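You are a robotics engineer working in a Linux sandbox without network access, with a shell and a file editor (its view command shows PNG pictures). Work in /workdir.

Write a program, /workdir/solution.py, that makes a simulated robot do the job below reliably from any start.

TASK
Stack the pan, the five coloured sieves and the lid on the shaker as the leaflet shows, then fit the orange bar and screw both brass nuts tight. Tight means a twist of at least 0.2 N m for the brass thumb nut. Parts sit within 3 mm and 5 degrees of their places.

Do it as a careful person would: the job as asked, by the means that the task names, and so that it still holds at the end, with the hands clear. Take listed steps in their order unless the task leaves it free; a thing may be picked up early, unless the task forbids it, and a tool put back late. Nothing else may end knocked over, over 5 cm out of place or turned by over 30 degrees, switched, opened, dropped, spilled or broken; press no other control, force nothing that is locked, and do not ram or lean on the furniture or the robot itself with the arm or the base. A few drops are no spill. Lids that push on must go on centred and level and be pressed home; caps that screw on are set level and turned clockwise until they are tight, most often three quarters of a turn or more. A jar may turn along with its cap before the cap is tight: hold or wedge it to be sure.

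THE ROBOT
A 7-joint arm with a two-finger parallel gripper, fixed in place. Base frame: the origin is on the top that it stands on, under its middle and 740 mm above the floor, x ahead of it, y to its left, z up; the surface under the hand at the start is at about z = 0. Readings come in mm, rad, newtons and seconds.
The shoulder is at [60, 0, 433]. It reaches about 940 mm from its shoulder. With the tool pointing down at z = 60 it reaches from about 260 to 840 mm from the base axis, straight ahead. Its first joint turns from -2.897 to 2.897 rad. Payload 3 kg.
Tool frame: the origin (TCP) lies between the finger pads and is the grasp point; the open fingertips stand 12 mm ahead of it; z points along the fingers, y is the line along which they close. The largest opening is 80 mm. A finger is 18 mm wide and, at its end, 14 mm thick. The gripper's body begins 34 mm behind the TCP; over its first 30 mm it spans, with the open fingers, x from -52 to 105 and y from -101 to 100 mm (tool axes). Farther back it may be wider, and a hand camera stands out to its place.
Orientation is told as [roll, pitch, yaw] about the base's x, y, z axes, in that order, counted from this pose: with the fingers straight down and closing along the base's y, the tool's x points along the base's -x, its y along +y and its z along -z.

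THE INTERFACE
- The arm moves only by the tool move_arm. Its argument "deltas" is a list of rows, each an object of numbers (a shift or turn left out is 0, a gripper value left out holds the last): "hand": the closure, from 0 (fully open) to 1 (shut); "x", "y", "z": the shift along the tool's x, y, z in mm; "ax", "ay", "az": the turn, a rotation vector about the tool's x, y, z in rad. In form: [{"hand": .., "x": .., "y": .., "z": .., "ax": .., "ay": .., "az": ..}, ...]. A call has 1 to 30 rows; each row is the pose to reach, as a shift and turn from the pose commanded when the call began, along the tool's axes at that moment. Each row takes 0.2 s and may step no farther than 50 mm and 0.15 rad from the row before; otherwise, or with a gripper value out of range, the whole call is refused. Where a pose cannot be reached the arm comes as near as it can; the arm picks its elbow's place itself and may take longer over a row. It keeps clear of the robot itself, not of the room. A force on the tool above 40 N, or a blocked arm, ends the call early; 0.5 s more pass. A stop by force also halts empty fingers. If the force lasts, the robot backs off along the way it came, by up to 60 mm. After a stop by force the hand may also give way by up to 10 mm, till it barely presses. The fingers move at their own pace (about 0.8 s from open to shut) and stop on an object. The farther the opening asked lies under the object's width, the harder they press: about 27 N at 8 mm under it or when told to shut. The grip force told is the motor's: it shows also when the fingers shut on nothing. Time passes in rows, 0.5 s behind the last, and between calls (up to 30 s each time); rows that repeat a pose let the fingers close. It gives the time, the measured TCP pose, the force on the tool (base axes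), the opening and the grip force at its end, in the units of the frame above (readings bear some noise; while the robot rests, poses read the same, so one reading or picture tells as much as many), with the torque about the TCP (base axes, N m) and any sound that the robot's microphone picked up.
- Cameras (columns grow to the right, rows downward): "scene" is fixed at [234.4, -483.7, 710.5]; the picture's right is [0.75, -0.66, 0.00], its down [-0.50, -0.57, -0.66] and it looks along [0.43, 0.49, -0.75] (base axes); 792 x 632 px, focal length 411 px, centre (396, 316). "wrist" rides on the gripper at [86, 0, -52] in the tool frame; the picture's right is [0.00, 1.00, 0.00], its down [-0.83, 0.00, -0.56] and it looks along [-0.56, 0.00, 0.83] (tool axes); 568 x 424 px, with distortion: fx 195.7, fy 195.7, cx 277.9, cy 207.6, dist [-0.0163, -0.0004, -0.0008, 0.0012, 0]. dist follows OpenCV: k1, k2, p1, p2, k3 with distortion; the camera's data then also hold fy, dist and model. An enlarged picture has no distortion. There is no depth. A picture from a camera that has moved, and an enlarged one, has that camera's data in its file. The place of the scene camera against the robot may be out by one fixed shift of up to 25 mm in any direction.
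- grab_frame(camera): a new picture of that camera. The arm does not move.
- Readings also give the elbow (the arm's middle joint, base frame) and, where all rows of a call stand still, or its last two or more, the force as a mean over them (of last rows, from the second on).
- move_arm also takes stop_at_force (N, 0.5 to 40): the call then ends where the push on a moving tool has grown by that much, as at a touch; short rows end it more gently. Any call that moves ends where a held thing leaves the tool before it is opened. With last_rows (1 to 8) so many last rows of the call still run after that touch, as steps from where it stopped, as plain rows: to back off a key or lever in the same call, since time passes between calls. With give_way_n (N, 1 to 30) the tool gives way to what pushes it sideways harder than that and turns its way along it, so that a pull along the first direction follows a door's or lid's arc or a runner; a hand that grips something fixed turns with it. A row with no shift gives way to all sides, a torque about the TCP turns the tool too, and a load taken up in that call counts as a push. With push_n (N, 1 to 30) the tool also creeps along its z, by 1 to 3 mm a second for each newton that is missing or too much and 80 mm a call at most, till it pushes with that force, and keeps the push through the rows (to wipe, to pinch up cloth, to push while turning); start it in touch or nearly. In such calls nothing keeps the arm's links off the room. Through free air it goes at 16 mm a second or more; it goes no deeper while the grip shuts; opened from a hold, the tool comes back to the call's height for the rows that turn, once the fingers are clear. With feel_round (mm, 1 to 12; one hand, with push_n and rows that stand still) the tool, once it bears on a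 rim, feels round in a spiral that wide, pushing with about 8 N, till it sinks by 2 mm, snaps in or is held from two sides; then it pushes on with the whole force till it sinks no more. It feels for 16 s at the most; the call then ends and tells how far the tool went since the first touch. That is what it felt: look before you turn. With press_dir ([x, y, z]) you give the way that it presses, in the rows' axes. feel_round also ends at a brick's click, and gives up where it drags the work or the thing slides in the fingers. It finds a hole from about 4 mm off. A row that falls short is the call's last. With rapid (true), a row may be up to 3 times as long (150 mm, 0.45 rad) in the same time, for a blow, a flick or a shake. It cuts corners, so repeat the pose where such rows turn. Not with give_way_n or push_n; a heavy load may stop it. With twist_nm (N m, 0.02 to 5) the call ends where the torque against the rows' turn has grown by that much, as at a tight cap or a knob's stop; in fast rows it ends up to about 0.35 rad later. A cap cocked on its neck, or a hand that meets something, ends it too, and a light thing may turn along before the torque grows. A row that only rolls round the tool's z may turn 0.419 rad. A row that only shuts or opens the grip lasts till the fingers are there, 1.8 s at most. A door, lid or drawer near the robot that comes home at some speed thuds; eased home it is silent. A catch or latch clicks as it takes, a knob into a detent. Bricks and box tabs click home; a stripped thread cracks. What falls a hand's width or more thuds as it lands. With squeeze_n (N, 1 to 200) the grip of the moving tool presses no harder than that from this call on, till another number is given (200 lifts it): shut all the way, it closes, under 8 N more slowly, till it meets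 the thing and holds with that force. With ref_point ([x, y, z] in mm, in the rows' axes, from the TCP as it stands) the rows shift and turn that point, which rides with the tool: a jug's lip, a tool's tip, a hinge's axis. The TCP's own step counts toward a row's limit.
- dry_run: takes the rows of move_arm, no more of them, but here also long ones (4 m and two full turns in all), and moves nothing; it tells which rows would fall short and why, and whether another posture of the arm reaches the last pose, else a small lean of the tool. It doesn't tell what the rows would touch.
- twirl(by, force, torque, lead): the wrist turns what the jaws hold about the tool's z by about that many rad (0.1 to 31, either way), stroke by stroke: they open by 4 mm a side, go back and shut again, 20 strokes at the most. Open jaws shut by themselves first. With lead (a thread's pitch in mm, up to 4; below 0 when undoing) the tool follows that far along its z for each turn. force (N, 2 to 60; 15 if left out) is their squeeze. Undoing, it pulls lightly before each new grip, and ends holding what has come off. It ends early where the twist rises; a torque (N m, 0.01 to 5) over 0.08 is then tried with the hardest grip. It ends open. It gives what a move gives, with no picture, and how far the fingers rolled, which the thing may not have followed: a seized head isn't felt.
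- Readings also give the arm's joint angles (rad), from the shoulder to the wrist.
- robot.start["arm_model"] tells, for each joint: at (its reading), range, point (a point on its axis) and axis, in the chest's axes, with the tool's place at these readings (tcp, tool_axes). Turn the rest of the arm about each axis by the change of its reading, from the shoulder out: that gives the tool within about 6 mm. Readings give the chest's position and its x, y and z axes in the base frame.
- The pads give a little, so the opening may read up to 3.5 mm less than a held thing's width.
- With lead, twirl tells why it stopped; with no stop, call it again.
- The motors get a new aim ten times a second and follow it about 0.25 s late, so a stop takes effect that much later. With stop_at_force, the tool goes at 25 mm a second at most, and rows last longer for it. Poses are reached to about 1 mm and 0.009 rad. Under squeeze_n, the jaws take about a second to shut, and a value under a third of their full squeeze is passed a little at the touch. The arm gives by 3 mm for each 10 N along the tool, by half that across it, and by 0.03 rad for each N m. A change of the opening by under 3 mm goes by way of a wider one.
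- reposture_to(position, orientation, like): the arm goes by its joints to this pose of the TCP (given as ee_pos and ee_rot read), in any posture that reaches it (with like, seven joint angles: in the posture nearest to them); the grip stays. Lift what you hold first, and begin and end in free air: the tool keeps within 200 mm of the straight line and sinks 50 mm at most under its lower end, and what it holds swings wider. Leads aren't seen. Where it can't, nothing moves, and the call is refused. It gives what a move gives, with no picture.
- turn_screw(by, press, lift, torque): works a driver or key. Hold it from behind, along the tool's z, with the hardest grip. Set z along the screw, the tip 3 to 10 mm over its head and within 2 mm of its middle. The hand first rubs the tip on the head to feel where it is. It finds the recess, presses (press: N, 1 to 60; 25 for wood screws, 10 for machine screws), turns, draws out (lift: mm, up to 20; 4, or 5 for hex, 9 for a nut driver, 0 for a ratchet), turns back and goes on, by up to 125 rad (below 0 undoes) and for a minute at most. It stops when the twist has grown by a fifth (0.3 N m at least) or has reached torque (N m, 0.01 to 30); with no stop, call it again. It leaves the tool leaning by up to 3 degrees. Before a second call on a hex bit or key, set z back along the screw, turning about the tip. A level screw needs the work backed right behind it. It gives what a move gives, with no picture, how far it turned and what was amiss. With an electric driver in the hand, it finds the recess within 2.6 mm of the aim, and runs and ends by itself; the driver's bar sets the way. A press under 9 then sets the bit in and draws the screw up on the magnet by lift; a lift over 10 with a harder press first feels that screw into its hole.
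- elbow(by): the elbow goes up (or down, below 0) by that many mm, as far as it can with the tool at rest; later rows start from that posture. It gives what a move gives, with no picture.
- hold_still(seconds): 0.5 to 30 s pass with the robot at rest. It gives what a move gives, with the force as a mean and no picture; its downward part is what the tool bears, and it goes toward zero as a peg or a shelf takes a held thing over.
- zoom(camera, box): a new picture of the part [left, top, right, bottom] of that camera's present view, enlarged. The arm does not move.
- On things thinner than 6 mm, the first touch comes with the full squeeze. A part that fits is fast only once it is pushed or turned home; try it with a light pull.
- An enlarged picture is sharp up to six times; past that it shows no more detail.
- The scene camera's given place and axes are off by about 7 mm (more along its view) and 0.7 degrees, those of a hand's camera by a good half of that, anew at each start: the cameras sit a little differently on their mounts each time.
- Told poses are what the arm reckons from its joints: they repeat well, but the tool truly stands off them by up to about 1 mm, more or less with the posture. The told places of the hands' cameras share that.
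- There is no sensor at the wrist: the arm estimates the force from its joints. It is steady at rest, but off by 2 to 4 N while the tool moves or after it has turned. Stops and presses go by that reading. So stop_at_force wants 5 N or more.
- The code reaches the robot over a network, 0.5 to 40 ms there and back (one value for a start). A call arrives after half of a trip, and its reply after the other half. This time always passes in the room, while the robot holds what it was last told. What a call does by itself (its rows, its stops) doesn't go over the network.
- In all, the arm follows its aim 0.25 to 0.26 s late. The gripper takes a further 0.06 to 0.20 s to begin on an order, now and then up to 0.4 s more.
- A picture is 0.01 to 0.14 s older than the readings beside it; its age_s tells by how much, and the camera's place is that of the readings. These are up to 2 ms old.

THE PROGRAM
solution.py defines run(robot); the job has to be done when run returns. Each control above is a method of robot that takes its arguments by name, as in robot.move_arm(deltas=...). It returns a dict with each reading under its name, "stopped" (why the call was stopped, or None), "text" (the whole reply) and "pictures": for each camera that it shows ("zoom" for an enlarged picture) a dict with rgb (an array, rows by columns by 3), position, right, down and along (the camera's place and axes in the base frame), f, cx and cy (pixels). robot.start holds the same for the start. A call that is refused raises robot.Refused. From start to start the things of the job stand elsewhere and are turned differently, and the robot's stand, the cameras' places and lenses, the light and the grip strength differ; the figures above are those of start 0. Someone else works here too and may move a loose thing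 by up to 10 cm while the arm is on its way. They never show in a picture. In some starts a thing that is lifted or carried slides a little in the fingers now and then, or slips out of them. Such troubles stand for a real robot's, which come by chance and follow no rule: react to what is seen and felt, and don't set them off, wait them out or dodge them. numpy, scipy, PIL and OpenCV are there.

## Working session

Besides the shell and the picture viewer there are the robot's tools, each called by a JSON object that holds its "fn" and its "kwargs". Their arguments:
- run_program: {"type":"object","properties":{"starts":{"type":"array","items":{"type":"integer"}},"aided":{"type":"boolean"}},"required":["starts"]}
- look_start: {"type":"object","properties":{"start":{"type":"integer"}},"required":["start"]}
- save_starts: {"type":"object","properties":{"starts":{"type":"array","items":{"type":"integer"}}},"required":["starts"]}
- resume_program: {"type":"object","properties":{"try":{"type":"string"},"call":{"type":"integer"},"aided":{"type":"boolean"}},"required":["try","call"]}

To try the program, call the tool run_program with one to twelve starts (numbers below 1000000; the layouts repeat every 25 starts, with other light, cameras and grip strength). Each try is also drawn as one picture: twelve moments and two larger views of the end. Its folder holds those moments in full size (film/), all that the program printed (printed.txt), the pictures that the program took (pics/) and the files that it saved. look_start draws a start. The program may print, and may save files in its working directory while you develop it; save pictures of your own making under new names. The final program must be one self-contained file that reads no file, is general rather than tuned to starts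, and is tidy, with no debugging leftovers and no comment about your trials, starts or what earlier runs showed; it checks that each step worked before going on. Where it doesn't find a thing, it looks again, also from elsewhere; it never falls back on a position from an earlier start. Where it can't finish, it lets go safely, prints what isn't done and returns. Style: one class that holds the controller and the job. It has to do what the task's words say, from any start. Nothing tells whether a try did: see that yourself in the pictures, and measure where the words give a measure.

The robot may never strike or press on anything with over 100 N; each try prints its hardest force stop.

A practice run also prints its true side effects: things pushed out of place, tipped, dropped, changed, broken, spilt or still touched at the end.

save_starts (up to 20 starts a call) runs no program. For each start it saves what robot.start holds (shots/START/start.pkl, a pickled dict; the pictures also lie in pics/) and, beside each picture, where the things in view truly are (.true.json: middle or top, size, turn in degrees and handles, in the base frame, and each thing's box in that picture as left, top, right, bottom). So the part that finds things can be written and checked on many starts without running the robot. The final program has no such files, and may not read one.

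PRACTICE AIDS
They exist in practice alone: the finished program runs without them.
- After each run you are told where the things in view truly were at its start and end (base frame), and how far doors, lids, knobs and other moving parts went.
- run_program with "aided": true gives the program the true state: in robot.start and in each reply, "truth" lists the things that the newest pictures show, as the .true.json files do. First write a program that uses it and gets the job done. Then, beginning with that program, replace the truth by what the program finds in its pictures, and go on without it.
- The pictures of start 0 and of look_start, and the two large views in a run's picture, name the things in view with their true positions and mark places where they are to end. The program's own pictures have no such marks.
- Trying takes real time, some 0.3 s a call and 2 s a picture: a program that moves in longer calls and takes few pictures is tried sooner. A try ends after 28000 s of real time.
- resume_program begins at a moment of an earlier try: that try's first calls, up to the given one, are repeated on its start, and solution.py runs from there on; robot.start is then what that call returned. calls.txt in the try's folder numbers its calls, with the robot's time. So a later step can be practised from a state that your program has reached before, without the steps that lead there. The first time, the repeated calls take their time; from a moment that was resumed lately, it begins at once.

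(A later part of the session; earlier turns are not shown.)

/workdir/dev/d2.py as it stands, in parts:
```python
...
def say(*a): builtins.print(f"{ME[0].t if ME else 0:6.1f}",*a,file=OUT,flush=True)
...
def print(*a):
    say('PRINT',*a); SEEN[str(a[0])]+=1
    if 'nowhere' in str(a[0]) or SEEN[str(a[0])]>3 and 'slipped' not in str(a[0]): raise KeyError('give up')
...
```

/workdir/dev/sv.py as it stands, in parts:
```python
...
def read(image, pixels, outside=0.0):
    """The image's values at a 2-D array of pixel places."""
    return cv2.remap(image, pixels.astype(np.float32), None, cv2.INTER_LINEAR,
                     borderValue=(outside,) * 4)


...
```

{"fn": "run_program", "kwargs": {"starts": [623,624,625,626,627,628,629,630,631,632,633,634], "aided": false}}

```text
start 623: the program ran to its end; ended at 634 s after 456 calls; force stops 0; side effects: none; picture: runs/070_start623/film.png
truly, at the start (base frame, mm): sieve pan middle [294.0, 775.0, 15.0], turned -124.0 degrees; blue sieve middle [-96.0, 303.0, 15.0], turned 30.0 degrees; green sieve middle [346.0, 459.0, 15.0], turned 7.0 degrees; yellow sieve middle [4.0, 468.0, 15.0], turned -136.0 degrees; red sieve middle [69.0, 343.0, 15.0], turned 42.0 degrees; black sieve middle [310.0, 326.0, 15.0], turned 143.0 degrees; sieve lid middle [454.0, 548.0, 14.0], turned 20.0 degrees; clamp bar middle [144.0, 621.0, 6.0], turned -133.0 degrees; brass thumb nut middle [398.0, 659.0, 7.0], turned -134.0 degrees; brass thumb nut middle [290.0, 651.0, 7.0], turned -5.0 degrees
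truly, at the end (base frame, mm): sieve pan middle [181.0, 470.0, 51.0], turned 45.0 degrees; blue sieve middle [181.0, 470.0, 75.0], turned -135.0 degrees; green sieve middle [180.0, 470.0, 99.0], turned 45.0 degrees; yellow sieve middle [180.0, 470.0, 123.0], turned -135.0 degrees; red sieve middle [180.0, 471.0, 147.0], turned -135.0 degrees; black sieve middle [181.0, 471.0, 171.0], turned 45.0 degrees; sieve lid middle [180.0, 471.0, 194.0], turned 36.0 degrees; clamp bar middle [181.0, 471.0, 214.0], turned -136.0 degrees; brass thumb nut middle [128.0, 418.0, 227.0], turned 69.0 degrees; brass thumb nut middle [233.0, 523.0, 227.0], turned -26.0 degrees; sieve leaflet middle [-23.0, 735.0, 133.0], turned 39.0 degrees; bearing bar middle [433.0, 737.0, 15.0], turned 45.0 degrees
The stack is built and clamped.

start 624: the program ran to its end; ended at 680 s after 487 calls; force stops 0; side effects: none; picture: runs/070_start624/film.png
truly, at the start (base frame, mm): sieve pan middle [829.0, -253.0, 15.0], turned -155.0 degrees; blue sieve middle [300.0, -291.0, 15.0], turned 28.0 degrees; green sieve middle [623.0, -389.0, 15.0], turned 138.0 degrees; yellow sieve middle [432.0, -342.0, 15.0], turned 37.0 degrees; red sieve middle [384.0, -43.0, 15.0], turned -55.0 degrees; black sieve middle [328.0, 70.0, 15.0], turned 114.0 degrees; sieve lid middle [699.0, -304.0, 14.0], turned -22.0 degrees; clamp bar middle [569.0, -92.0, 6.0], turned 165.0 degrees; brass thumb nut middle [577.0, -454.0, 7.0], turned -88.0 degrees; brass thumb nut middle [534.0, -424.0, 7.0], turned -30.0 degrees; sieve leaflet middle [714.0, 60.0, 133.0], turned -41.0 degrees; yellow t-shirt middle [277.0, 234.0, 35.0], its own corners (two of the hem, then the upper outer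 ends) [[337.0, 288.0, 2.0], [296.0, 221.0, 1.0], [195.0, 292.0, 1.0], [371.0, 225.0, 3.0]], the middle of its top edge [174.0, 206.0, 2.0], 17% lying open
truly, at the end (base frame, mm): sieve pan middle [506.0, -216.0, 51.0], turned 136.0 degrees; blue sieve middle [506.0, -215.0, 75.0], turned 135.0 degrees; green sieve middle [506.0, -216.0, 99.0], turned 135.0 degrees; yellow sieve middle [506.0, -216.0, 123.0], turned -45.0 degrees; red sieve middle [505.0, -216.0, 147.0], turned 135.0 degrees; black sieve middle [505.0, -216.0, 171.0], turned -45.0 degrees; sieve lid middle [506.0, -216.0, 194.0], turned -7.0 degrees; clamp bar middle [505.0, -216.0, 214.0], turned 135.0 degrees; brass thumb nut middle [453.0, -163.0, 227.0], turned -173.0 degrees; brass thumb nut middle [558.0, -268.0, 227.0], turned -69.0 degrees; bearing bar middle [772.0, -468.0, 15.0], turned -45.0 degrees; sieve leaflet middle [714.0, 60.0, 133.0], turned -41.0 degrees
Setback: the green isn't where it was seen
The stack is built and clamped.

start 625: the program ran to its end; ended at 618 s after 448 calls; force stops 0; side effects: none; picture: runs/070_start625/film.png
truly, at the start (base frame, mm): sieve pan middle [783.0, -360.0, 15.0], turned -37.0 degrees; blue sieve middle [342.0, -127.0, 15.0], turned -66.0 degrees; green sieve middle [471.0, -380.0, 15.0], turned 76.0 degrees; yellow sieve middle [466.0, -35.0, 15.0], turned -47.0 degrees; red sieve middle [368.0, -300.0, 15.0], turned -70.0 degrees; black sieve middle [359.0, 67.0, 15.0], turned -6.0 degrees; sieve lid middle [684.0, -278.0, 14.0], turned -150.0 degrees; clamp bar middle [587.0, -116.0, 6.0], turned -73.0 degrees; brass thumb nut middle [592.0, -399.0, 7.0], turned -113.0 degrees; brass thumb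 nut middle [630.0, -445.0, 7.0], turned -101.0 degrees; sieve leaflet middle [715.0, 40.0, 133.0], turned -41.0 degrees
truly, at the end (base frame, mm): sieve pan middle [505.0, -216.0, 51.0], turned 135.0 degrees; blue sieve middle [505.0, -215.0, 75.0], turned 135.0 degrees; green sieve middle [505.0, -216.0, 99.0], turned 136.0 degrees; yellow sieve middle [505.0, -215.0, 123.0], turned 135.0 degrees; red sieve middle [505.0, -216.0, 147.0], turned -45.0 degrees; black sieve middle [505.0, -215.0, 171.0], turned -45.0 degrees; sieve lid middle [506.0, -215.0, 194.0], turned -165.0 degrees; clamp bar middle [505.0, -215.0, 214.0], turned -45.0 degrees; brass thumb nut middle [453.0, -163.0, 227.0], turned -104.0 degrees; brass thumb nut middle [558.0, -268.0, 227.0], turned -91.0 degrees; sieve leaflet middle [715.0, 40.0, 133.0], turned -41.0 degrees; bearing bar middle [772.0, -468.0, 15.0], turned -45.0 degrees
The stack is built and clamped.

start 626: the program ran to its end; ended at 626 s after 470 calls; force stops 0; side effects: none; picture: runs/070_start626/film.png
truly, at the start (base frame, mm): sieve pan middle [745.0, 299.0, 15.0], turned 146.0 degrees; blue sieve middle [270.0, 64.0, 15.0], turned -22.0 degrees; green sieve middle [601.0, 167.0, 15.0], turned 74.0 degrees; yellow sieve middle [465.0, 68.0, 15.0], turned -18.0 degrees; red sieve middle [284.0, 285.0, 15.0], turned -4.0 degrees; black sieve middle [148.0, 306.0, 15.0], turned 172.0 degrees; sieve lid middle [618.0, 329.0, 14.0], turned 59.0 degrees; clamp bar middle [453.0, 366.0, 6.0], turned -15.0 degrees; brass thumb nut middle [742.0, 96.0, 7.0], turned 76.0 degrees; brass thumb nut middle [613.0, 78.0, 7.0], turned -135.0 degrees
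truly, at the end (base frame, mm): sieve pan middle [460.0, 205.0, 51.0], turned -180.0 degrees; blue sieve middle [460.0, 205.0, 75.0], turned -179.0 degrees; green sieve middle [460.0, 205.0, 99.0], turned 0.0 degrees; yellow sieve middle [460.0, 205.0, 123.0], turned 0.0 degrees; red sieve middle [460.0, 205.0, 147.0], turned 0.0 degrees; black sieve middle [460.0, 205.0, 171.0], turned 0.0 degrees; sieve lid middle [460.0, 205.0, 194.0], turned 59.0 degrees; clamp bar middle [460.0, 205.0, 214.0], turned 0.0 degrees; brass thumb nut middle [386.0, 205.0, 227.0], turned 68.0 degrees; brass thumb nut middle [534.0, 205.0, 227.0], turned -176.0 degrees; sieve leaflet middle [464.0, 540.0, 133.0], turned -4.0 degrees; bearing bar middle [827.0, 215.0, 15.0], turned 0.0 degrees
The stack is built and clamped.

start 627: the program ran to its end; ended at 644 s after 469 calls; force stops 0; side effects: none; picture: runs/070_start627/film.png
truly, at the start (base frame, mm): sieve pan middle [740.0, -318.0, 15.0], turned -134.0 degrees; blue sieve middle [225.0, 31.0, 15.0], turned -63.0 degrees; green sieve middle [609.0, -359.0, 15.0], turned -97.0 degrees; yellow sieve middle [442.0, 24.0, 15.0], turned -169.0 degrees; red sieve middle [307.0, -156.0, 15.0], turned -22.0 degrees; black sieve middle [401.0, 179.0, 15.0], turned 12.0 degrees; sieve lid middle [660.0, -220.0, 14.0], turned 114.0 degrees; clamp bar middle [552.0, -99.0, 6.0], turned -45.0 degrees; brass thumb nut middle [474.0, -351.0, 7.0], turned 106.0 degrees; brass thumb nut middle [569.0, -180.0, 7.0], turned 69.0 degrees
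truly, at the end (base frame, mm): sieve pan middle [470.0, -180.0, 51.0], turned -45.0 degrees; blue sieve middle [470.0, -180.0, 75.0], turned -46.0 degrees; green sieve middle [470.0, -181.0, 99.0], turned 135.0 degrees; yellow sieve middle [470.0, -181.0, 123.0], turned 135.0 degrees; red sieve middle [470.0, -181.0, 147.0], turned -45.0 degrees; black sieve middle [470.0, -181.0, 171.0], turned -45.0 degrees; sieve lid middle [470.0, -181.0, 194.0], turned 130.0 degrees; clamp bar middle [470.0, -180.0, 214.0], turned -45.0 degrees; brass thumb nut middle [418.0, -128.0, 227.0], turned 68.0 degrees; brass thumb nut middle [523.0, -233.0, 227.0], turned 151.0 degrees; sieve leaflet middle [710.0, 48.0, 133.0], turned -47.0 degrees; bearing bar middle [737.0, -433.0, 15.0], turned -45.0 degrees
The stack is built and clamped.

start 628: the program ran to its end; ended at 679 s after 496 calls; force stops 0; side effects: none; picture: runs/070_start628/film.png
truly, at the start (base frame, mm): sieve pan middle [817.0, -204.0, 15.0], turned -125.0 degrees; blue sieve middle [206.0, 18.0, 15.0], turned -104.0 degrees; green sieve middle [495.0, -363.0, 15.0], turned 135.0 degrees; yellow sieve middle [424.0, 77.0, 15.0], turned -109.0 degrees; red sieve middle [352.0, -38.0, 15.0], turned -62.0 degrees; black sieve middle [341.0, -210.0, 15.0], turned 51.0 degrees; sieve lid middle [658.0, -324.0, 14.0], turned 128.0 degrees; clamp bar middle [545.0, -68.0, 6.0], turned 0.0 degrees; brass thumb nut middle [602.0, -385.0, 7.0], turned 96.0 degrees; brass thumb nut middle [663.0, -147.0, 7.0], turned -34.0 degrees; sieve leaflet middle [677.0, 93.0, 133.0], turned -40.0 degrees
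truly, at the end (base frame, mm): sieve pan middle [470.0, -180.0, 51.0], turned -44.0 degrees; blue sieve middle [470.0, -181.0, 75.0], turned -45.0 degrees; green sieve middle [470.0, -180.0, 99.0], turned 135.0 degrees; yellow sieve middle [471.0, -181.0, 123.0], turned -46.0 degrees; red sieve middle [470.0, -181.0, 147.0], turned 135.0 degrees; black sieve middle [470.0, -181.0, 171.0], turned 135.0 degrees; sieve lid middle [470.0, -181.0, 194.0], turned 128.0 degrees; clamp bar middle [470.0, -180.0, 214.0], turned -45.0 degrees; brass thumb nut middle [418.0, -128.0, 227.0], turned 99.0 degrees; brass thumb nut middle [523.0, -233.0, 227.0], turned -168.0 degrees; bearing bar middle [737.0, -433.0, 15.0], turned -45.0 degrees; sieve leaflet middle [677.0, 93.0, 133.0], turned -40.0 degrees
Setback: the green isn't where it was seen
The stack is built and clamped.

start 629: the program ran to its end; ended at 697 s after 511 calls; force stops 0; side effects: none; picture: runs/070_start629/film.png
truly, at the start (base frame, mm): sieve pan middle [656.0, -262.0, 15.0], turned 130.0 degrees; blue sieve middle [224.0, -12.0, 15.0], turned -100.0 degrees; green sieve middle [457.0, -389.0, 15.0], turned -21.0 degrees; yellow sieve middle [373.0, -292.0, 15.0], turned -139.0 degrees; red sieve middle [293.0, -186.0, 15.0], turned 179.0 degrees; black sieve middle [327.0, 111.0, 15.0], turned 165.0 degrees; sieve lid middle [568.0, -430.0, 14.0], turned 46.0 degrees; clamp bar middle [448.0, -24.0, 6.0], turned -21.0 degrees; brass thumb nut middle [605.0, -152.0, 7.0], turned 29.0 degrees; brass thumb nut middle [714.0, -189.0, 7.0], turned -69.0 degrees; sieve leaflet middle [718.0, 64.0, 133.0], turned -47.0 degrees
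truly, at the end (base frame, mm): sieve pan middle [470.0, -180.0, 51.0], turned -44.0 degrees; blue sieve middle [470.0, -180.0, 75.0], turned -45.0 degrees; green sieve middle [470.0, -180.0, 99.0], turned -45.0 degrees; yellow sieve middle [470.0, -181.0, 123.0], turned -46.0 degrees; red sieve middle [470.0, -181.0, 147.0], turned 135.0 degrees; black sieve middle [470.0, -181.0, 171.0], turned 135.0 degrees; sieve lid middle [470.0, -181.0, 194.0], turned 76.0 degrees; clamp bar middle [470.0, -182.0, 214.0], turned -45.0 degrees; brass thumb nut middle [418.0, -128.0, 227.0], turned 18.0 degrees; brass thumb nut middle [523.0, -233.0, 227.0], turned -110.0 degrees; sieve leaflet middle [718.0, 64.0, 133.0], turned -47.0 degrees; bearing bar middle [737.0, -433.0, 15.0], turned -45.0 degrees
Setback: the blue slipped out of the fingers
The stack is built and clamped.

start 630: the program ran to its end; ended at 589 s after 426 calls; force stops 0; side effects: none; picture: runs/070_start630/film.png
truly, at the start (base frame, mm): sieve pan middle [750.0, 258.0, 15.0], turned 9.0 degrees; blue sieve middle [233.0, 109.0, 15.0], turned -36.0 degrees; green sieve middle [576.0, 79.0, 15.0], turned 68.0 degrees; yellow sieve middle [324.0, 335.0, 15.0], turned 124.0 degrees; red sieve middle [432.0, 17.0, 15.0], turned -89.0 degrees; black sieve middle [203.0, 266.0, 15.0], turned -89.0 degrees; sieve lid middle [627.0, 220.0, 14.0], turned 17.0 degrees; clamp bar middle [478.0, 345.0, 6.0], turned -36.0 degrees; brass thumb nut middle [766.0, 23.0, 7.0], turned 129.0 degrees; brass thumb nut middle [723.0, 373.0, 7.0], turned -150.0 degrees; sieve leaflet middle [478.0, 526.0, 133.0], turned 1.0 degrees
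truly, at the end (base frame, mm): sieve pan middle [459.0, 205.0, 51.0], turned 0.0 degrees; blue sieve middle [460.0, 205.0, 75.0], turned 180.0 degrees; green sieve middle [460.0, 205.0, 99.0], turned 0.0 degrees; yellow sieve middle [460.0, 205.0, 123.0], turned -180.0 degrees; red sieve middle [460.0, 204.0, 147.0], turned 180.0 degrees; black sieve middle [460.0, 204.0, 171.0], turned 180.0 degrees; sieve lid middle [459.0, 205.0, 194.0], turned -28.0 degrees; clamp bar middle [460.0, 205.0, 214.0], turned 0.0 degrees; brass thumb nut middle [534.0, 205.0, 227.0], turned 131.0 degrees; brass thumb nut middle [386.0, 205.0, 227.0], turned -177.0 degrees; sieve leaflet middle [478.0, 526.0, 133.0], turned 1.0 degrees; bearing bar middle [827.0, 215.0, 15.0], turned 0.0 degrees
The stack is built and clamped.

start 631: the program ran to its end; ended at 623 s after 467 calls; force stops 0; side effects: none; picture: runs/070_start631/film.png
truly, at the start (base frame, mm): sieve pan middle [284.0, -763.0, 15.0], turned -78.0 degrees; blue sieve middle [16.0, -456.0, 15.0], turned -30.0 degrees; green sieve middle [-7.0, -658.0, 15.0], turned -68.0 degrees; yellow sieve middle [296.0, -292.0, 15.0], turned 86.0 degrees; red sieve middle [27.0, -311.0, 15.0], turned 134.0 degrees; black sieve middle [187.0, -273.0, 15.0], turned -85.0 degrees; sieve lid middle [260.0, -628.0, 14.0], turned -54.0 degrees; clamp bar middle [293.0, -461.0, 6.0], turned -70.0 degrees; brass thumb nut middle [78.0, -783.0, 7.0], turned 125.0 degrees; brass thumb nut middle [161.0, -616.0, 7.0], turned -43.0 degrees
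truly, at the end (base frame, mm): sieve pan middle [155.0, -460.0, 51.0], turned 89.0 degrees; blue sieve middle [155.0, -460.0, 75.0], turned -90.0 degrees; green sieve middle [156.0, -460.0, 99.0], turned -90.0 degrees; yellow sieve middle [157.0, -460.0, 123.0], turned 90.0 degrees; red sieve middle [157.0, -459.0, 147.0], turned 90.0 degrees; black sieve middle [157.0, -459.0, 171.0], turned -91.0 degrees; sieve lid middle [158.0, -459.0, 194.0], turned -53.0 degrees; clamp bar middle [156.0, -460.0, 214.0], turned -90.0 degrees; brass thumb nut middle [155.0, -386.0, 227.0], turned -91.0 degrees; brass thumb nut middle [155.0, -534.0, 227.0], turned -85.0 degrees; sieve leaflet middle [482.0, -426.0, 133.0], turned -90.0 degrees; bearing bar middle [165.0, -827.0, 15.0], turned -90.0 degrees
The stack is built and clamped.

start 632: the program ran to its end; ended at 620 s after 447 calls; force stops 0; side effects: none; picture: runs/070_start632/film.png
truly, at the start (base frame, mm): sieve pan middle [710.0, -347.0, 15.0], turned -34.0 degrees; blue sieve middle [239.0, -32.0, 15.0], turned -100.0 degrees; green sieve middle [449.0, -457.0, 15.0], turned -138.0 degrees; yellow sieve middle [419.0, 56.0, 15.0], turned -77.0 degrees; red sieve middle [553.0, -69.0, 15.0], turned -19.0 degrees; black sieve middle [292.0, 115.0, 15.0], turned -67.0 degrees; sieve lid middle [652.0, -203.0, 14.0], turned 47.0 degrees; clamp bar middle [327.0, -176.0, 6.0], turned 123.0 degrees; brass thumb nut middle [606.0, -341.0, 7.0], turned 27.0 degrees; brass thumb nut middle [525.0, -310.0, 7.0], turned 158.0 degrees; sieve leaflet middle [711.0, 23.0, 133.0], turned -42.0 degrees
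truly, at the end (base frame, mm): sieve pan middle [471.0, -181.0, 51.0], turned -44.0 degrees; blue sieve middle [471.0, -180.0, 75.0], turned -45.0 degrees; green sieve middle [471.0, -180.0, 99.0], turned -45.0 degrees; yellow sieve middle [471.0, -180.0, 123.0], turned -45.0 degrees; red sieve middle [471.0, -180.0, 147.0], turned -45.0 degrees; black sieve middle [471.0, -180.0, 171.0], turned 135.0 degrees; sieve lid middle [471.0, -180.0, 194.0], turned 47.0 degrees; clamp bar middle [470.0, -180.0, 214.0], turned 135.0 degrees; brass thumb nut middle [418.0, -128.0, 227.0], turned 34.0 degrees; brass thumb nut middle [523.0, -233.0, 227.0], turned 163.0 degrees; sieve leaflet middle [711.0, 23.0, 133.0], turned -42.0 degrees; bearing bar middle [737.0, -433.0, 15.0], turned -45.0 degrees
The stack is built and clamped.

start 633: the program ran to its end; ended at 670 s after 479 calls; force stops 0; side effects: none; picture: runs/070_start633/film.png
truly, at the start (base frame, mm): sieve pan middle [728.0, -313.0, 15.0], turned 137.0 degrees; blue sieve middle [218.0, -33.0, 15.0], turned -68.0 degrees; green sieve middle [609.0, -380.0, 15.0], turned -60.0 degrees; yellow sieve middle [410.0, 13.0, 15.0], turned -18.0 degrees; red sieve middle [294.0, -222.0, 15.0], turned 51.0 degrees; black sieve middle [295.0, 107.0, 15.0], turned 114.0 degrees; sieve lid middle [613.0, -229.0, 14.0], turned -46.0 degrees; clamp bar middle [420.0, -351.0, 6.0], turned 140.0 degrees; brass thumb nut middle [688.0, -120.0, 7.0], turned -56.0 degrees; brass thumb nut middle [581.0, -295.0, 7.0], turned 137.0 degrees; sieve leaflet middle [730.0, 22.0, 133.0], turned -45.0 degrees
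truly, at the end (base frame, mm): sieve pan middle [470.0, -180.0, 51.0], turned 135.0 degrees; blue sieve middle [470.0, -181.0, 75.0], turned 135.0 degrees; green sieve middle [470.0, -180.0, 99.0], turned 136.0 degrees; yellow sieve middle [470.0, -180.0, 123.0], turned -45.0 degrees; red sieve middle [470.0, -181.0, 147.0], turned -45.0 degrees; black sieve middle [471.0, -180.0, 171.0], turned -45.0 degrees; sieve lid middle [471.0, -180.0, 194.0], turned -76.0 degrees; clamp bar middle [471.0, -181.0, 214.0], turned 135.0 degrees; brass thumb nut middle [523.0, -233.0, 227.0], turned -94.0 degrees; brass thumb nut middle [418.0, -128.0, 227.0], turned 84.0 degrees; sieve leaflet middle [730.0, 22.0, 133.0], turned -45.0 degrees; bearing bar middle [737.0, -433.0, 15.0], turned -45.0 degrees
Setback: the blue isn't where it was seen
The stack is built and clamped.

start 634: the program ran to its end; ended at 615 s after 438 calls; force stops 0; side effects: none; picture: runs/070_start634/film.png
truly, at the start (base frame, mm): sieve pan middle [598.0, -329.0, 15.0], turned 139.0 degrees; blue sieve middle [302.0, -87.0, 15.0], turned -77.0 degrees; green sieve middle [471.0, -383.0, 15.0], turned 5.0 degrees; yellow sieve middle [459.0, 13.0, 15.0], turned -69.0 degrees; red sieve middle [371.0, -295.0, 15.0], turned -113.0 degrees; black sieve middle [329.0, 129.0, 15.0], turned -18.0 degrees; sieve lid middle [721.0, -288.0, 14.0], turned 49.0 degrees; clamp bar middle [574.0, -103.0, 6.0], turned 104.0 degrees; brass thumb nut middle [516.0, -467.0, 7.0], turned -107.0 degrees; brass thumb nut middle [653.0, -487.0, 7.0], turned 83.0 degrees
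truly, at the end (base frame, mm): sieve pan middle [470.0, -180.0, 51.0], turned 135.0 degrees; blue sieve middle [470.0, -180.0, 75.0], turned 135.0 degrees; green sieve middle [470.0, -180.0, 99.0], turned -45.0 degrees; yellow sieve middle [470.0, -180.0, 123.0], turned -45.0 degrees; red sieve middle [470.0, -180.0, 147.0], turned -45.0 degrees; black sieve middle [470.0, -180.0, 171.0], turned -45.0 degrees; sieve lid middle [471.0, -180.0, 194.0], turned 49.0 degrees; clamp bar middle [470.0, -180.0, 214.0], turned -45.0 degrees; brass thumb nut middle [418.0, -128.0, 227.0], turned -101.0 degrees; brass thumb nut middle [523.0, -233.0, 227.0], turned 74.0 degrees; sieve leaflet middle [685.0, 38.0, 133.0], turned -46.0 degrees; bearing bar middle [737.0, -433.0, 15.0], turned -45.0 degrees
The stack is built and clamped.
```

```bash
cd /workdir; ls runs/070_start631 runs/070_start631/film; cat dev/d2.py; cat dev/build.sh; sed -n 20,110p solution.py
```

```text
runs/070_start631:
calls.txt
film
film.png
pics
printed.txt
solution.py

runs/070_start631/film:
00_0s.png
01_19s.png
02_56s.png
03_92s.png
04_119s.png
05_151s.png
06_198s.png
07_246s.png
08_306s.png
09_422s.png
10_519s.png
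11_623s.png


import pickle, time, traceback, builtins, sys
np.set_printoptions(precision=2,suppress=True,linewidth=200)
OUT=open('out.txt','w'); LOG=[]; ME=[]
def say(*a): builtins.print(f"{ME[0].t if ME else 0:6.1f}",*a,file=OUT,flush=True)
SEEN=Counter()
def print(*a):
    say('PRINT',*a); SEEN[str(a[0])]+=1
    if 'nowhere' in str(a[0]) or SEEN[str(a[0])]>3 and 'slipped' not in str(a[0]): raise KeyError('give up')
def rel(T):
    s=ME[0]; L=inverse(s.shaker)@T if s.shaker is not None else T
    return f"({L[0,3]:.1f},{L[1,3]:.1f},{L[2,3]:.1f}|z {L[0,2]:.3f},{L[1,2]:.3f},{L[2,2]:.1f}|x {np.degrees(np.arctan2(L[1,0],L[0,0])):.0f})"
_locate=locate; LAST=[None]
def locate(*a):
    r=_locate(*a); LAST[0]=r; return r
_scr=scrutinize; SC=[None]
def scrutinize(*a):
    SC[0]=_scr(*a); return SC[0]
class Dev(SieveStacker):
    t=0
    def note(self,reply,*a,**k):
        self.t=reply['time_s']; self.reply=reply
        try: return super().note(reply,*a,**k)
        finally:
            tx=reply['text']
            if reply['stopped'] or any(w in tx for w in('reach','leant','thud','crack','rolled')): say('  NOTE',sys._getframe(1).f_code.co_name,rel(self.tool) if ME else '',reply['force'],self.opening,self.joints if '40 N' in tx else '','|'.join(l for l in tx.split('\n') if l.split(':')[0] not in reply or l.startswith(('stopped','sound')))[:260])
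    def enlarge(self,box):
        v=super().enlarge(box); d={k:x for k,x in vars(v).items() if k not in('slopes','rgb')}
        f=sys._getframe(1); names=[]
        while f: names.append(f.f_code.co_name); f=f.f_back
        d.update(rgb=v.rgb.astype(np.uint8),tag=[n for n in names if n in vars(SieveStacker) and n not in('look','measure','work','fit','persist')],mount=self.mount,opening=self.opening,t=self.t); LOG.append(d); return v
    def measure(self,name,expected,*a,**k):
        r=super().measure(name,expected,*a,**k); p,q=LAST[0]; LOG[-1].update(name=name,expected=expected,pose=p,quality=q,args=a)
        say('  meas',len(LOG)-1,'/'.join(LOG[-1]['tag'][:3]),name,f"q{q:.2f}",rel(p),'d',step_between(expected,p)[:3].round(1),'' if r is None or form_of(name)!='sieve' else 'LAB %.1f -> %.1f'%(np.degrees(yaw_of(inverse(p)@r)),np.degrees(yaw_of(inverse(self.shaker)@r))) if self.turn_known else 'NOLAB'); return r
    def plan(self,ways,*a,**k):
        t=time.time(); r=super().plan(ways,*a,**k); who=sys._getframe(1).f_code.co_name
        if who!='visit' and sys._getframe(2).f_code.co_name!='rate_grips': say(' plan',who,f"{time.time()-t:.1f}s",r and (f"{r.cost:.1f}",rel(r.poses[0]),rel(r.poses[-1]),str(r.joints)))
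        return r
    def route(self,goal,**k):
        t=time.time(); r=super().route(goal,**k)
        if k: say('  LAX')
        if len(r)>1 or time.time()-t>2: say('  route',f"{time.time()-t:.1f}s",*[rel(link_poses(q)[6]) for q in r[:-1]])
        return r
    def travel(self,goal):
        super().travel(goal); e=np.linalg.norm(link_poses(goal)[:,:3,3]-link_poses(self.joints)[:,:3,3],axis=1)
        if e.max()>8: say('  posture off',e.round(0),self.joints-goal)
    def survey(self,*a):
        t=time.time(); super().survey(*a); say(' survey',f"{time.time()-t:.1f}s",*[p.name+rel(p.pose).split('|')[0]+(f" tilt {tilt_of(p.pose):.2f}" if tilt_of(p.pose)>.02 else '')+')' for p in self.loose],'leaflet',apply(inverse(self.shaker),self.leaflet[:,:3].mean(0)).round() if len(self.leaflet) else None,'clutter',len(self.clutter))
    def move(self,goal,*a,**k):
        r=super().move(goal,*a,**k); who=sys._getframe(1).f_code.co_name
        if who in('lower_onto','slide_clear'): say('   mv',who,(step_between(goal,self.tool)*[1,1,1,1e3,1e3,1e3]).round(1),self.reply['force'],self.opening)
        return r
    def stroke(self,nut,angle,sq,steps=1):
        r=super().stroke(nut,angle,sq,steps)
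        if steps>1: say('  stroke',angle,'%.2f%s'%(r[0],'+' if r[1] else '-'),rel(self.tool).split('|')[0])
        return r
    def pick_up(self,*a):
        super().pick_up(*a); self.grip=max(self.grip,self.reply['finger_force'])
    grip=0
    def examine(self,part):
        r=super().examine(part); p=SC[0]; LOG[-1].update(name=part.name,expected=part.pose,pose=p.pose,quality=1-p.doubt)
        if r or sys._getframe(1).f_code.co_name!='search': say('  exam',len(LOG)-1,sys._getframe(1).f_code.co_name,part.name,f"q{1-p.doubt:.2f}",bool(r),rel(p.pose),'d',step_between(part.pose,p.pose)[:3].round(1))
        return r
    def take_bearings(self):
        super().take_bearings(); say(' bearings mount',step_between(self.told_mount,self.mount)*[1,1,1,1e3,1e3,1e3],'drift',self.drift*201,'q %.2f'%LAST[0][1],rel(LAST[0][0]))
    def fit(self,target):
        say('FIT',target.name); return super().fit(target)
def run(robot):
    if 'wrist' not in robot.start['pictures']: robot.start['pictures']=robot.grab_frame(camera='wrist')['pictures']
    s=Dev(robot); ME.append(s); t=time.time()
    try: s.work()
    except Exception: say('CRASH',traceback.format_exc())
    say('END grip',s.grip,'real',round(time.time()-t),'shaker',s.shaker[:2,3],np.degrees(yaw_of(s.shaker)).round(1))
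    pickle.dump((s.shaker,LOG),open('log.pkl','wb'))
    pickle.dump({k:v for k,v in vars(s).items() if k not in('robot','lens','reply','view')},open('state.pkl','wb'))
#!/bin/bash
cd /workdir/dev; cat s0_head.py s1_vision.py s2_arm.py s3_job.py > sv.py; cat sv.py "$@" > ../solution.py; python3 -c "import ast;ast.parse(open('/workdir/solution.py').read())"; wc -l ../solution.py
STACK = ("pan", "blue", "green", "yellow", "red", "black", "lid")  # as on the leaflet, bottom up
SEAT_Z = 36.0        # top of the shaker's mat
NEST_PITCH = 24.0    # height that each nested sieve adds
ROD_X = 74.0         # each rod's distance from the shaker's middle
BAR_Z = 208.0        # the rods' shoulders
NUT_Z = 220.0        # top of the fitted bar
STUD_TOP = 237.0
THREAD_START = 227.5  # a nut slips down the stud this far before its thread takes
THREAD_PITCH = 1.25
NUT_TORQUE = 0.2     # N m
LEAFLET_WIDTH, LEAFLET_HEIGHT, LEAFLET_LEAN = 420.0, 297.0, 0.47
LEAST_QUALITY = 0.55  # share of a shape's outline that must lie on edges for it to count as seen
MAP_STEP = 4

# Each part's hue (degrees), saturation and brightness compared with that of bare steel, in a
# picture that is balanced so that the wooden bench has this colour.
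BENCH_COLOUR = (174, 138, 96)
STEEL_BRIGHTNESS = 150
COLOURS = {"pan": (0, 0, 1.1), "blue": (227, 0.6, 1.41), "green": (127, 0.49, 1.21),
           "yellow": (47, 0.65, 1.65), "red": (4, 0.69, 1.45), "black": (0, 0, 0.53),
           "lid": (0, 0, 0.5), "bar": (21, 0.66, 1.33), "nut": (35, 0.8, 0.88)}

# The solid: tubes (inner radius, outer radius, bottom, top) and boxes (half x, half y, top).
# Its clear edges: circles, holes and the underside's circles (x, radius, z), frames (half x,
# half y, z) and the flanks of posts (x, radius, bottom, top); face is the height of the clearest.
# paint and steel: circles along which its colour and its bare steel show. grips: where the
# fingertips go (x, y, z); there the part is width thick and the fingers open to gape.
# overlap: how far it sinks into its seat. labels: the two paper labels on its y axis (radius,
# bottom, top, half the angle that each spans).
SHAPES = {
    "sieve": dict(
        half=(39, 39), height=30, face=30,
        tubes=[(0, 34, 0, 1), (36, 38.8, 6, 7.8), (36.5, 37.7, 1, 29)],
        circles=[(0, 38.85, 29.45), (0, 36.2, 29.45), (0, 39.25, 7.8), (0, 38, 8.3),
                 (0, 36.25, 19.8)],
        paint=[(0, 37.5, 30), (0, 36.2, 24.5)], steel=[(0, 24, 7), (0, 36.2, 14)],
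        labels=(38.35, 12, 23, 0.425),
        grips=[(0, 37, 15), (0, -37, 15)], width=3, gape=22, overlap=6),
    "lid": dict(
        half=(39, 39), height=27, face=9,
        tubes=[(0, 34, 0, 6), (0, 38.5, 6, 8.6), (0, 11.5, 9, 26.5)],
        circles=[(0, 38.7, 8.7), (0, 11.7, 26.7), (0, 11.9, 8.85)],
        paint=[(0, 6, 27)],
        grips=[(0, 0, 12)], width=23.5, gape=40, overlap=6),
    "nut": dict(
        half=(13.5, 13.5), height=14, face=14,
        tubes=[(4.3, 7.8, 0, 4), (4.3, 12.3, 4, 14)],
        circles=[(0, 12.44, 14), (0, 13.1, 4.6), (0, 8, -0.1)], holes=[(0, 4.14, 14)],
        underside=[(0, 4.14, 0), (0, 7.95, 0), (0, 12.44, 4), (0, 13.1, 13.3)],
        posts=[(0, 13.25, 5.5, 12.5), (0, 7.95, 0.5, 3.5)],
        paint=[(0, 8.5, 14), (0, 13, 9), (0, 10.5, 4)],
        grips=[(0, 0, 2.5)], width=25.5, gape=37, overlap=STUD_TOP - THREAD_START),
    "bar": dict(
        half=(90, 12), height=12, face=12,
        boxes=[(90, 12, 12)], frames=[(90, 12, 0), (90, 12, 12)],
        circles=[], holes=[(x, 4.65, 12) for x in (-ROD_X, ROD_X)],
        paint=[(x, 7, 12) for x in (-50, 0, 50)],
        grips=[(x, 0, 2.5) for x in (0, -30, 30)], width=24, gape=35, overlap=STUD_TOP - BAR_Z),
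    "shaker": dict(
        boxes=[(87.5, 45.5, 34.5)], tubes=[(36.3, 40.7, 35, 40.5)], frames=[(88, 46, 35)],
        circles=[(0, 41.05, 41), (0, 36.1, 41)] + [
            (x, radius, z) for x in (-ROD_X, ROD_X) for radius, z in ((7, BAR_Z), (3, STUD_TOP))],
        posts=[(x, radius, bottom, top) for x in (-ROD_X, ROD_X)
               for radius, bottom, top in ((6.95, 150, 203), (3.97, 214, 234))]),
}

# ------------------------------------------------------------------------------------ geometry


def shift(x=0.0, y=0.0, z=0.0):
    pose = np.eye(4)
    pose[:3, 3] = x, y, z
    return pose


def turn(x=0.0, y=0.0, z=0.0):
    """The pose that turns by this rotation vector."""
    pose = np.eye(4)
    pose[:3, :3] = cv2.Rodrigues(np.array([x, y, z], float))[0]
    return pose


FINGERS_DOWN = turn(y=np.pi)
inverse = np.linalg.inv


def apply(pose, points):
    return np.asarray(points) @ pose[:3, :3].T + pose[:3, 3]


def unit(vectors):
```

View /workdir/runs/070_start631/film.png

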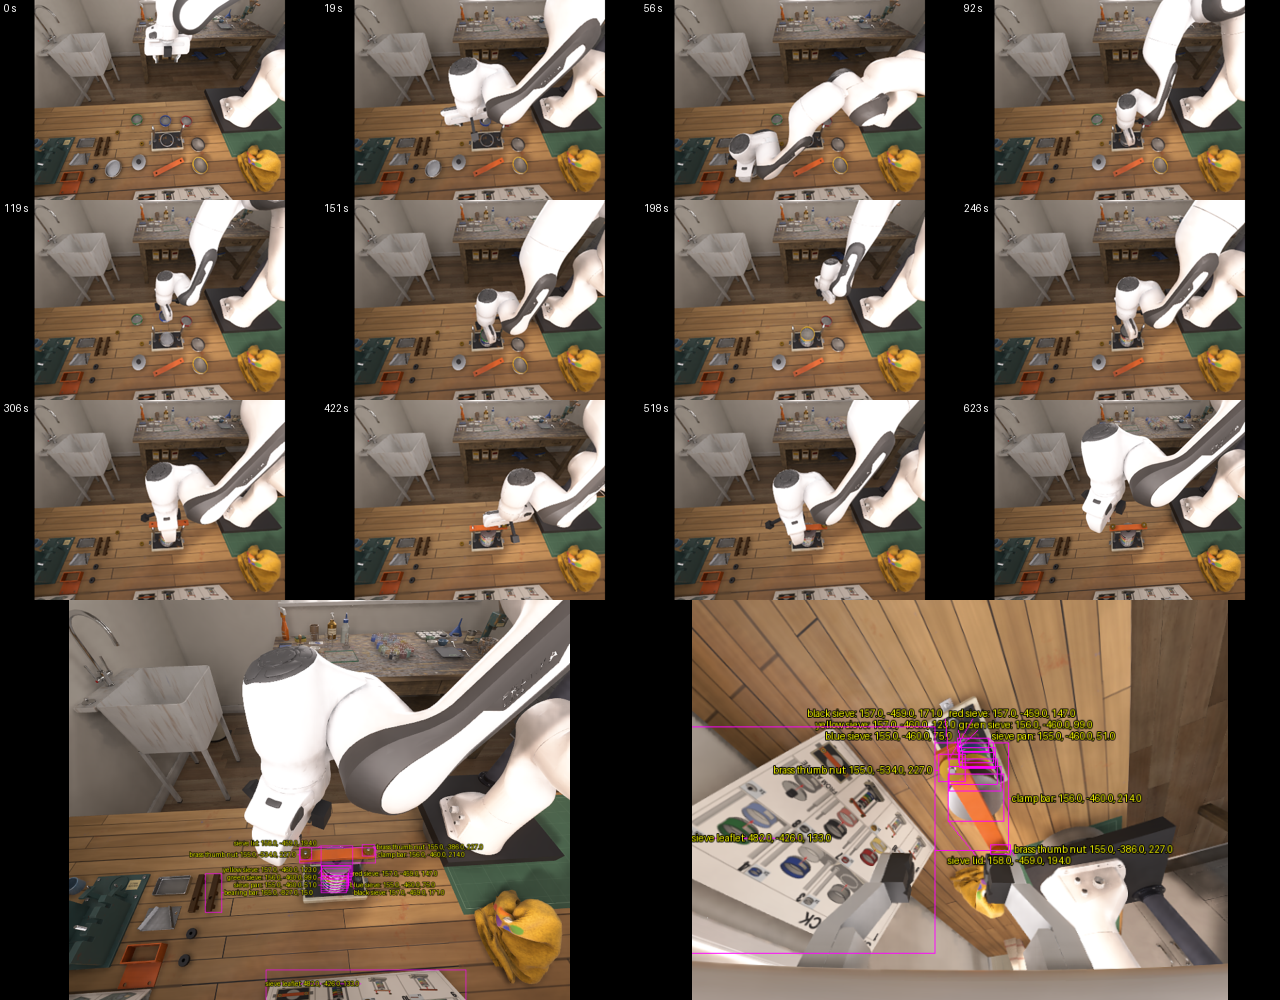

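```bash
cd /workdir/dev; cat > d7.py <<'E'


class Spy:
    def __init__(s,r): s.r=r; s.last={}; s.n=0
    def __getattr__(s,k):
        f=getattr(s.r,k)
        if k in('start','Refused'): return f
        def g(**a):
            rep=f(**a); s.n+=1
            T=rep.get('truth')
            if T and s.n==2: say('TRUTHFMT',str(T)[:600])
            try:
                L=T if isinstance(T,list) else [x for v in (T or {}).values() for x in (v if isinstance(v,list) else [])]
                for o in L:
                    nm=o.get('name') or o.get('what'); m=o.get('middle')
                    if m and m[2]>45 and ('sieve' in nm or 'clamp' in nm) and 'leaf' not in nm and s.last.get(nm)!=m and ME and ME[0].shaker is not None and np.hypot(*(np.array(m[:2])-ME[0].shaker[:2,3]))<15:
                        s.last[nm]=m; say('      TRUE',s.n,k,nm,m)
            except Exception as e: say('spy',repr(e))
            return rep
        return g
_run=run
def run(robot): _run(Spy(robot))
E
./build.sh d2.py d7.py; ls ../shots | head -3; python3 -c "
import json,glob
f=glob.glob('/workdir/shots/*/pics/*true.json')[0]; print(open(f).read()[:500])"
```

```text
1833 ../solution.py
0
1
10
{"time_s": 0.0, "things": [{"name": "sieve pan", "centre": [817.0, -204.0, 15.0], "size": [78.0, 78.0, 30.0], "yaw": -125.0, "tilt": 0, "foot_top_z": [0.0, 30.0], "box": [305, 276, 326, 295]}, {"name": "blue sieve", "centre": [206.0, 18.0, 15.0], "size": [78.0, 78.0, 30.0], "yaw": -104.0, "tilt": 0, "foot_top_z": [0.0, 30.0], "box": [430, 81, 481, 126]}, {"name": "green sieve", "centre": [495.0, -363.0, 15.0], "size": [78.0, 78.0, 30.0], "yaw": 135.0, "tilt": 0, "foot_top_z": [0.0, 30.0], "box":
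```

```bash
cd /workdir/dev; sed -i "s/m=o.get('middle')/m=o.get('centre') or o.get('middle')/" d7.py; ./build.sh d2.py d7.py
```

```text
1833 ../solution.py
```

{"fn": "run_program", "kwargs": {"starts": [631], "aided": true}}

```text
start 631: the program ran to its end; ended at 627 s after 478 calls; force stops 0; side effects: none; picture: runs/071_start631/film.png
truly, at the start (base frame, mm): sieve pan middle [284.0, -763.0, 15.0], turned -78.0 degrees; blue sieve middle [16.0, -456.0, 15.0], turned -30.0 degrees; green sieve middle [-7.0, -658.0, 15.0], turned -68.0 degrees; yellow sieve middle [296.0, -292.0, 15.0], turned 86.0 degrees; red sieve middle [27.0, -311.0, 15.0], turned 134.0 degrees; black sieve middle [187.0, -273.0, 15.0], turned -85.0 degrees; sieve lid middle [260.0, -628.0, 14.0], turned -54.0 degrees; clamp bar middle [293.0, -461.0, 6.0], turned -70.0 degrees; brass thumb nut middle [78.0, -783.0, 7.0], turned 125.0 degrees; brass thumb nut middle [161.0, -616.0, 7.0], turned -43.0 degrees
truly, at the end (base frame, mm): sieve pan middle [156.0, -460.0, 51.0], turned -89.0 degrees; blue sieve middle [155.0, -460.0, 75.0], turned -90.0 degrees; green sieve middle [155.0, -459.0, 99.0], turned -91.0 degrees; yellow sieve middle [156.0, -459.0, 123.0], turned 90.0 degrees; red sieve middle [155.0, -460.0, 147.0], turned 90.0 degrees; black sieve middle [155.0, -461.0, 171.0], turned -90.0 degrees; sieve lid middle [155.0, -461.0, 194.0], turned -53.0 degrees; clamp bar middle [155.0, -460.0, 214.0], turned -90.0 degrees; brass thumb nut middle [155.0, -534.0, 227.0], turned 98.0 degrees; brass thumb nut middle [155.0, -386.0, 227.0], turned -78.0 degrees; sieve leaflet middle [482.0, -426.0, 133.0], turned -90.0 degrees; bearing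 bar middle [165.0, -827.0, 15.0], turned -90.0 degrees
```

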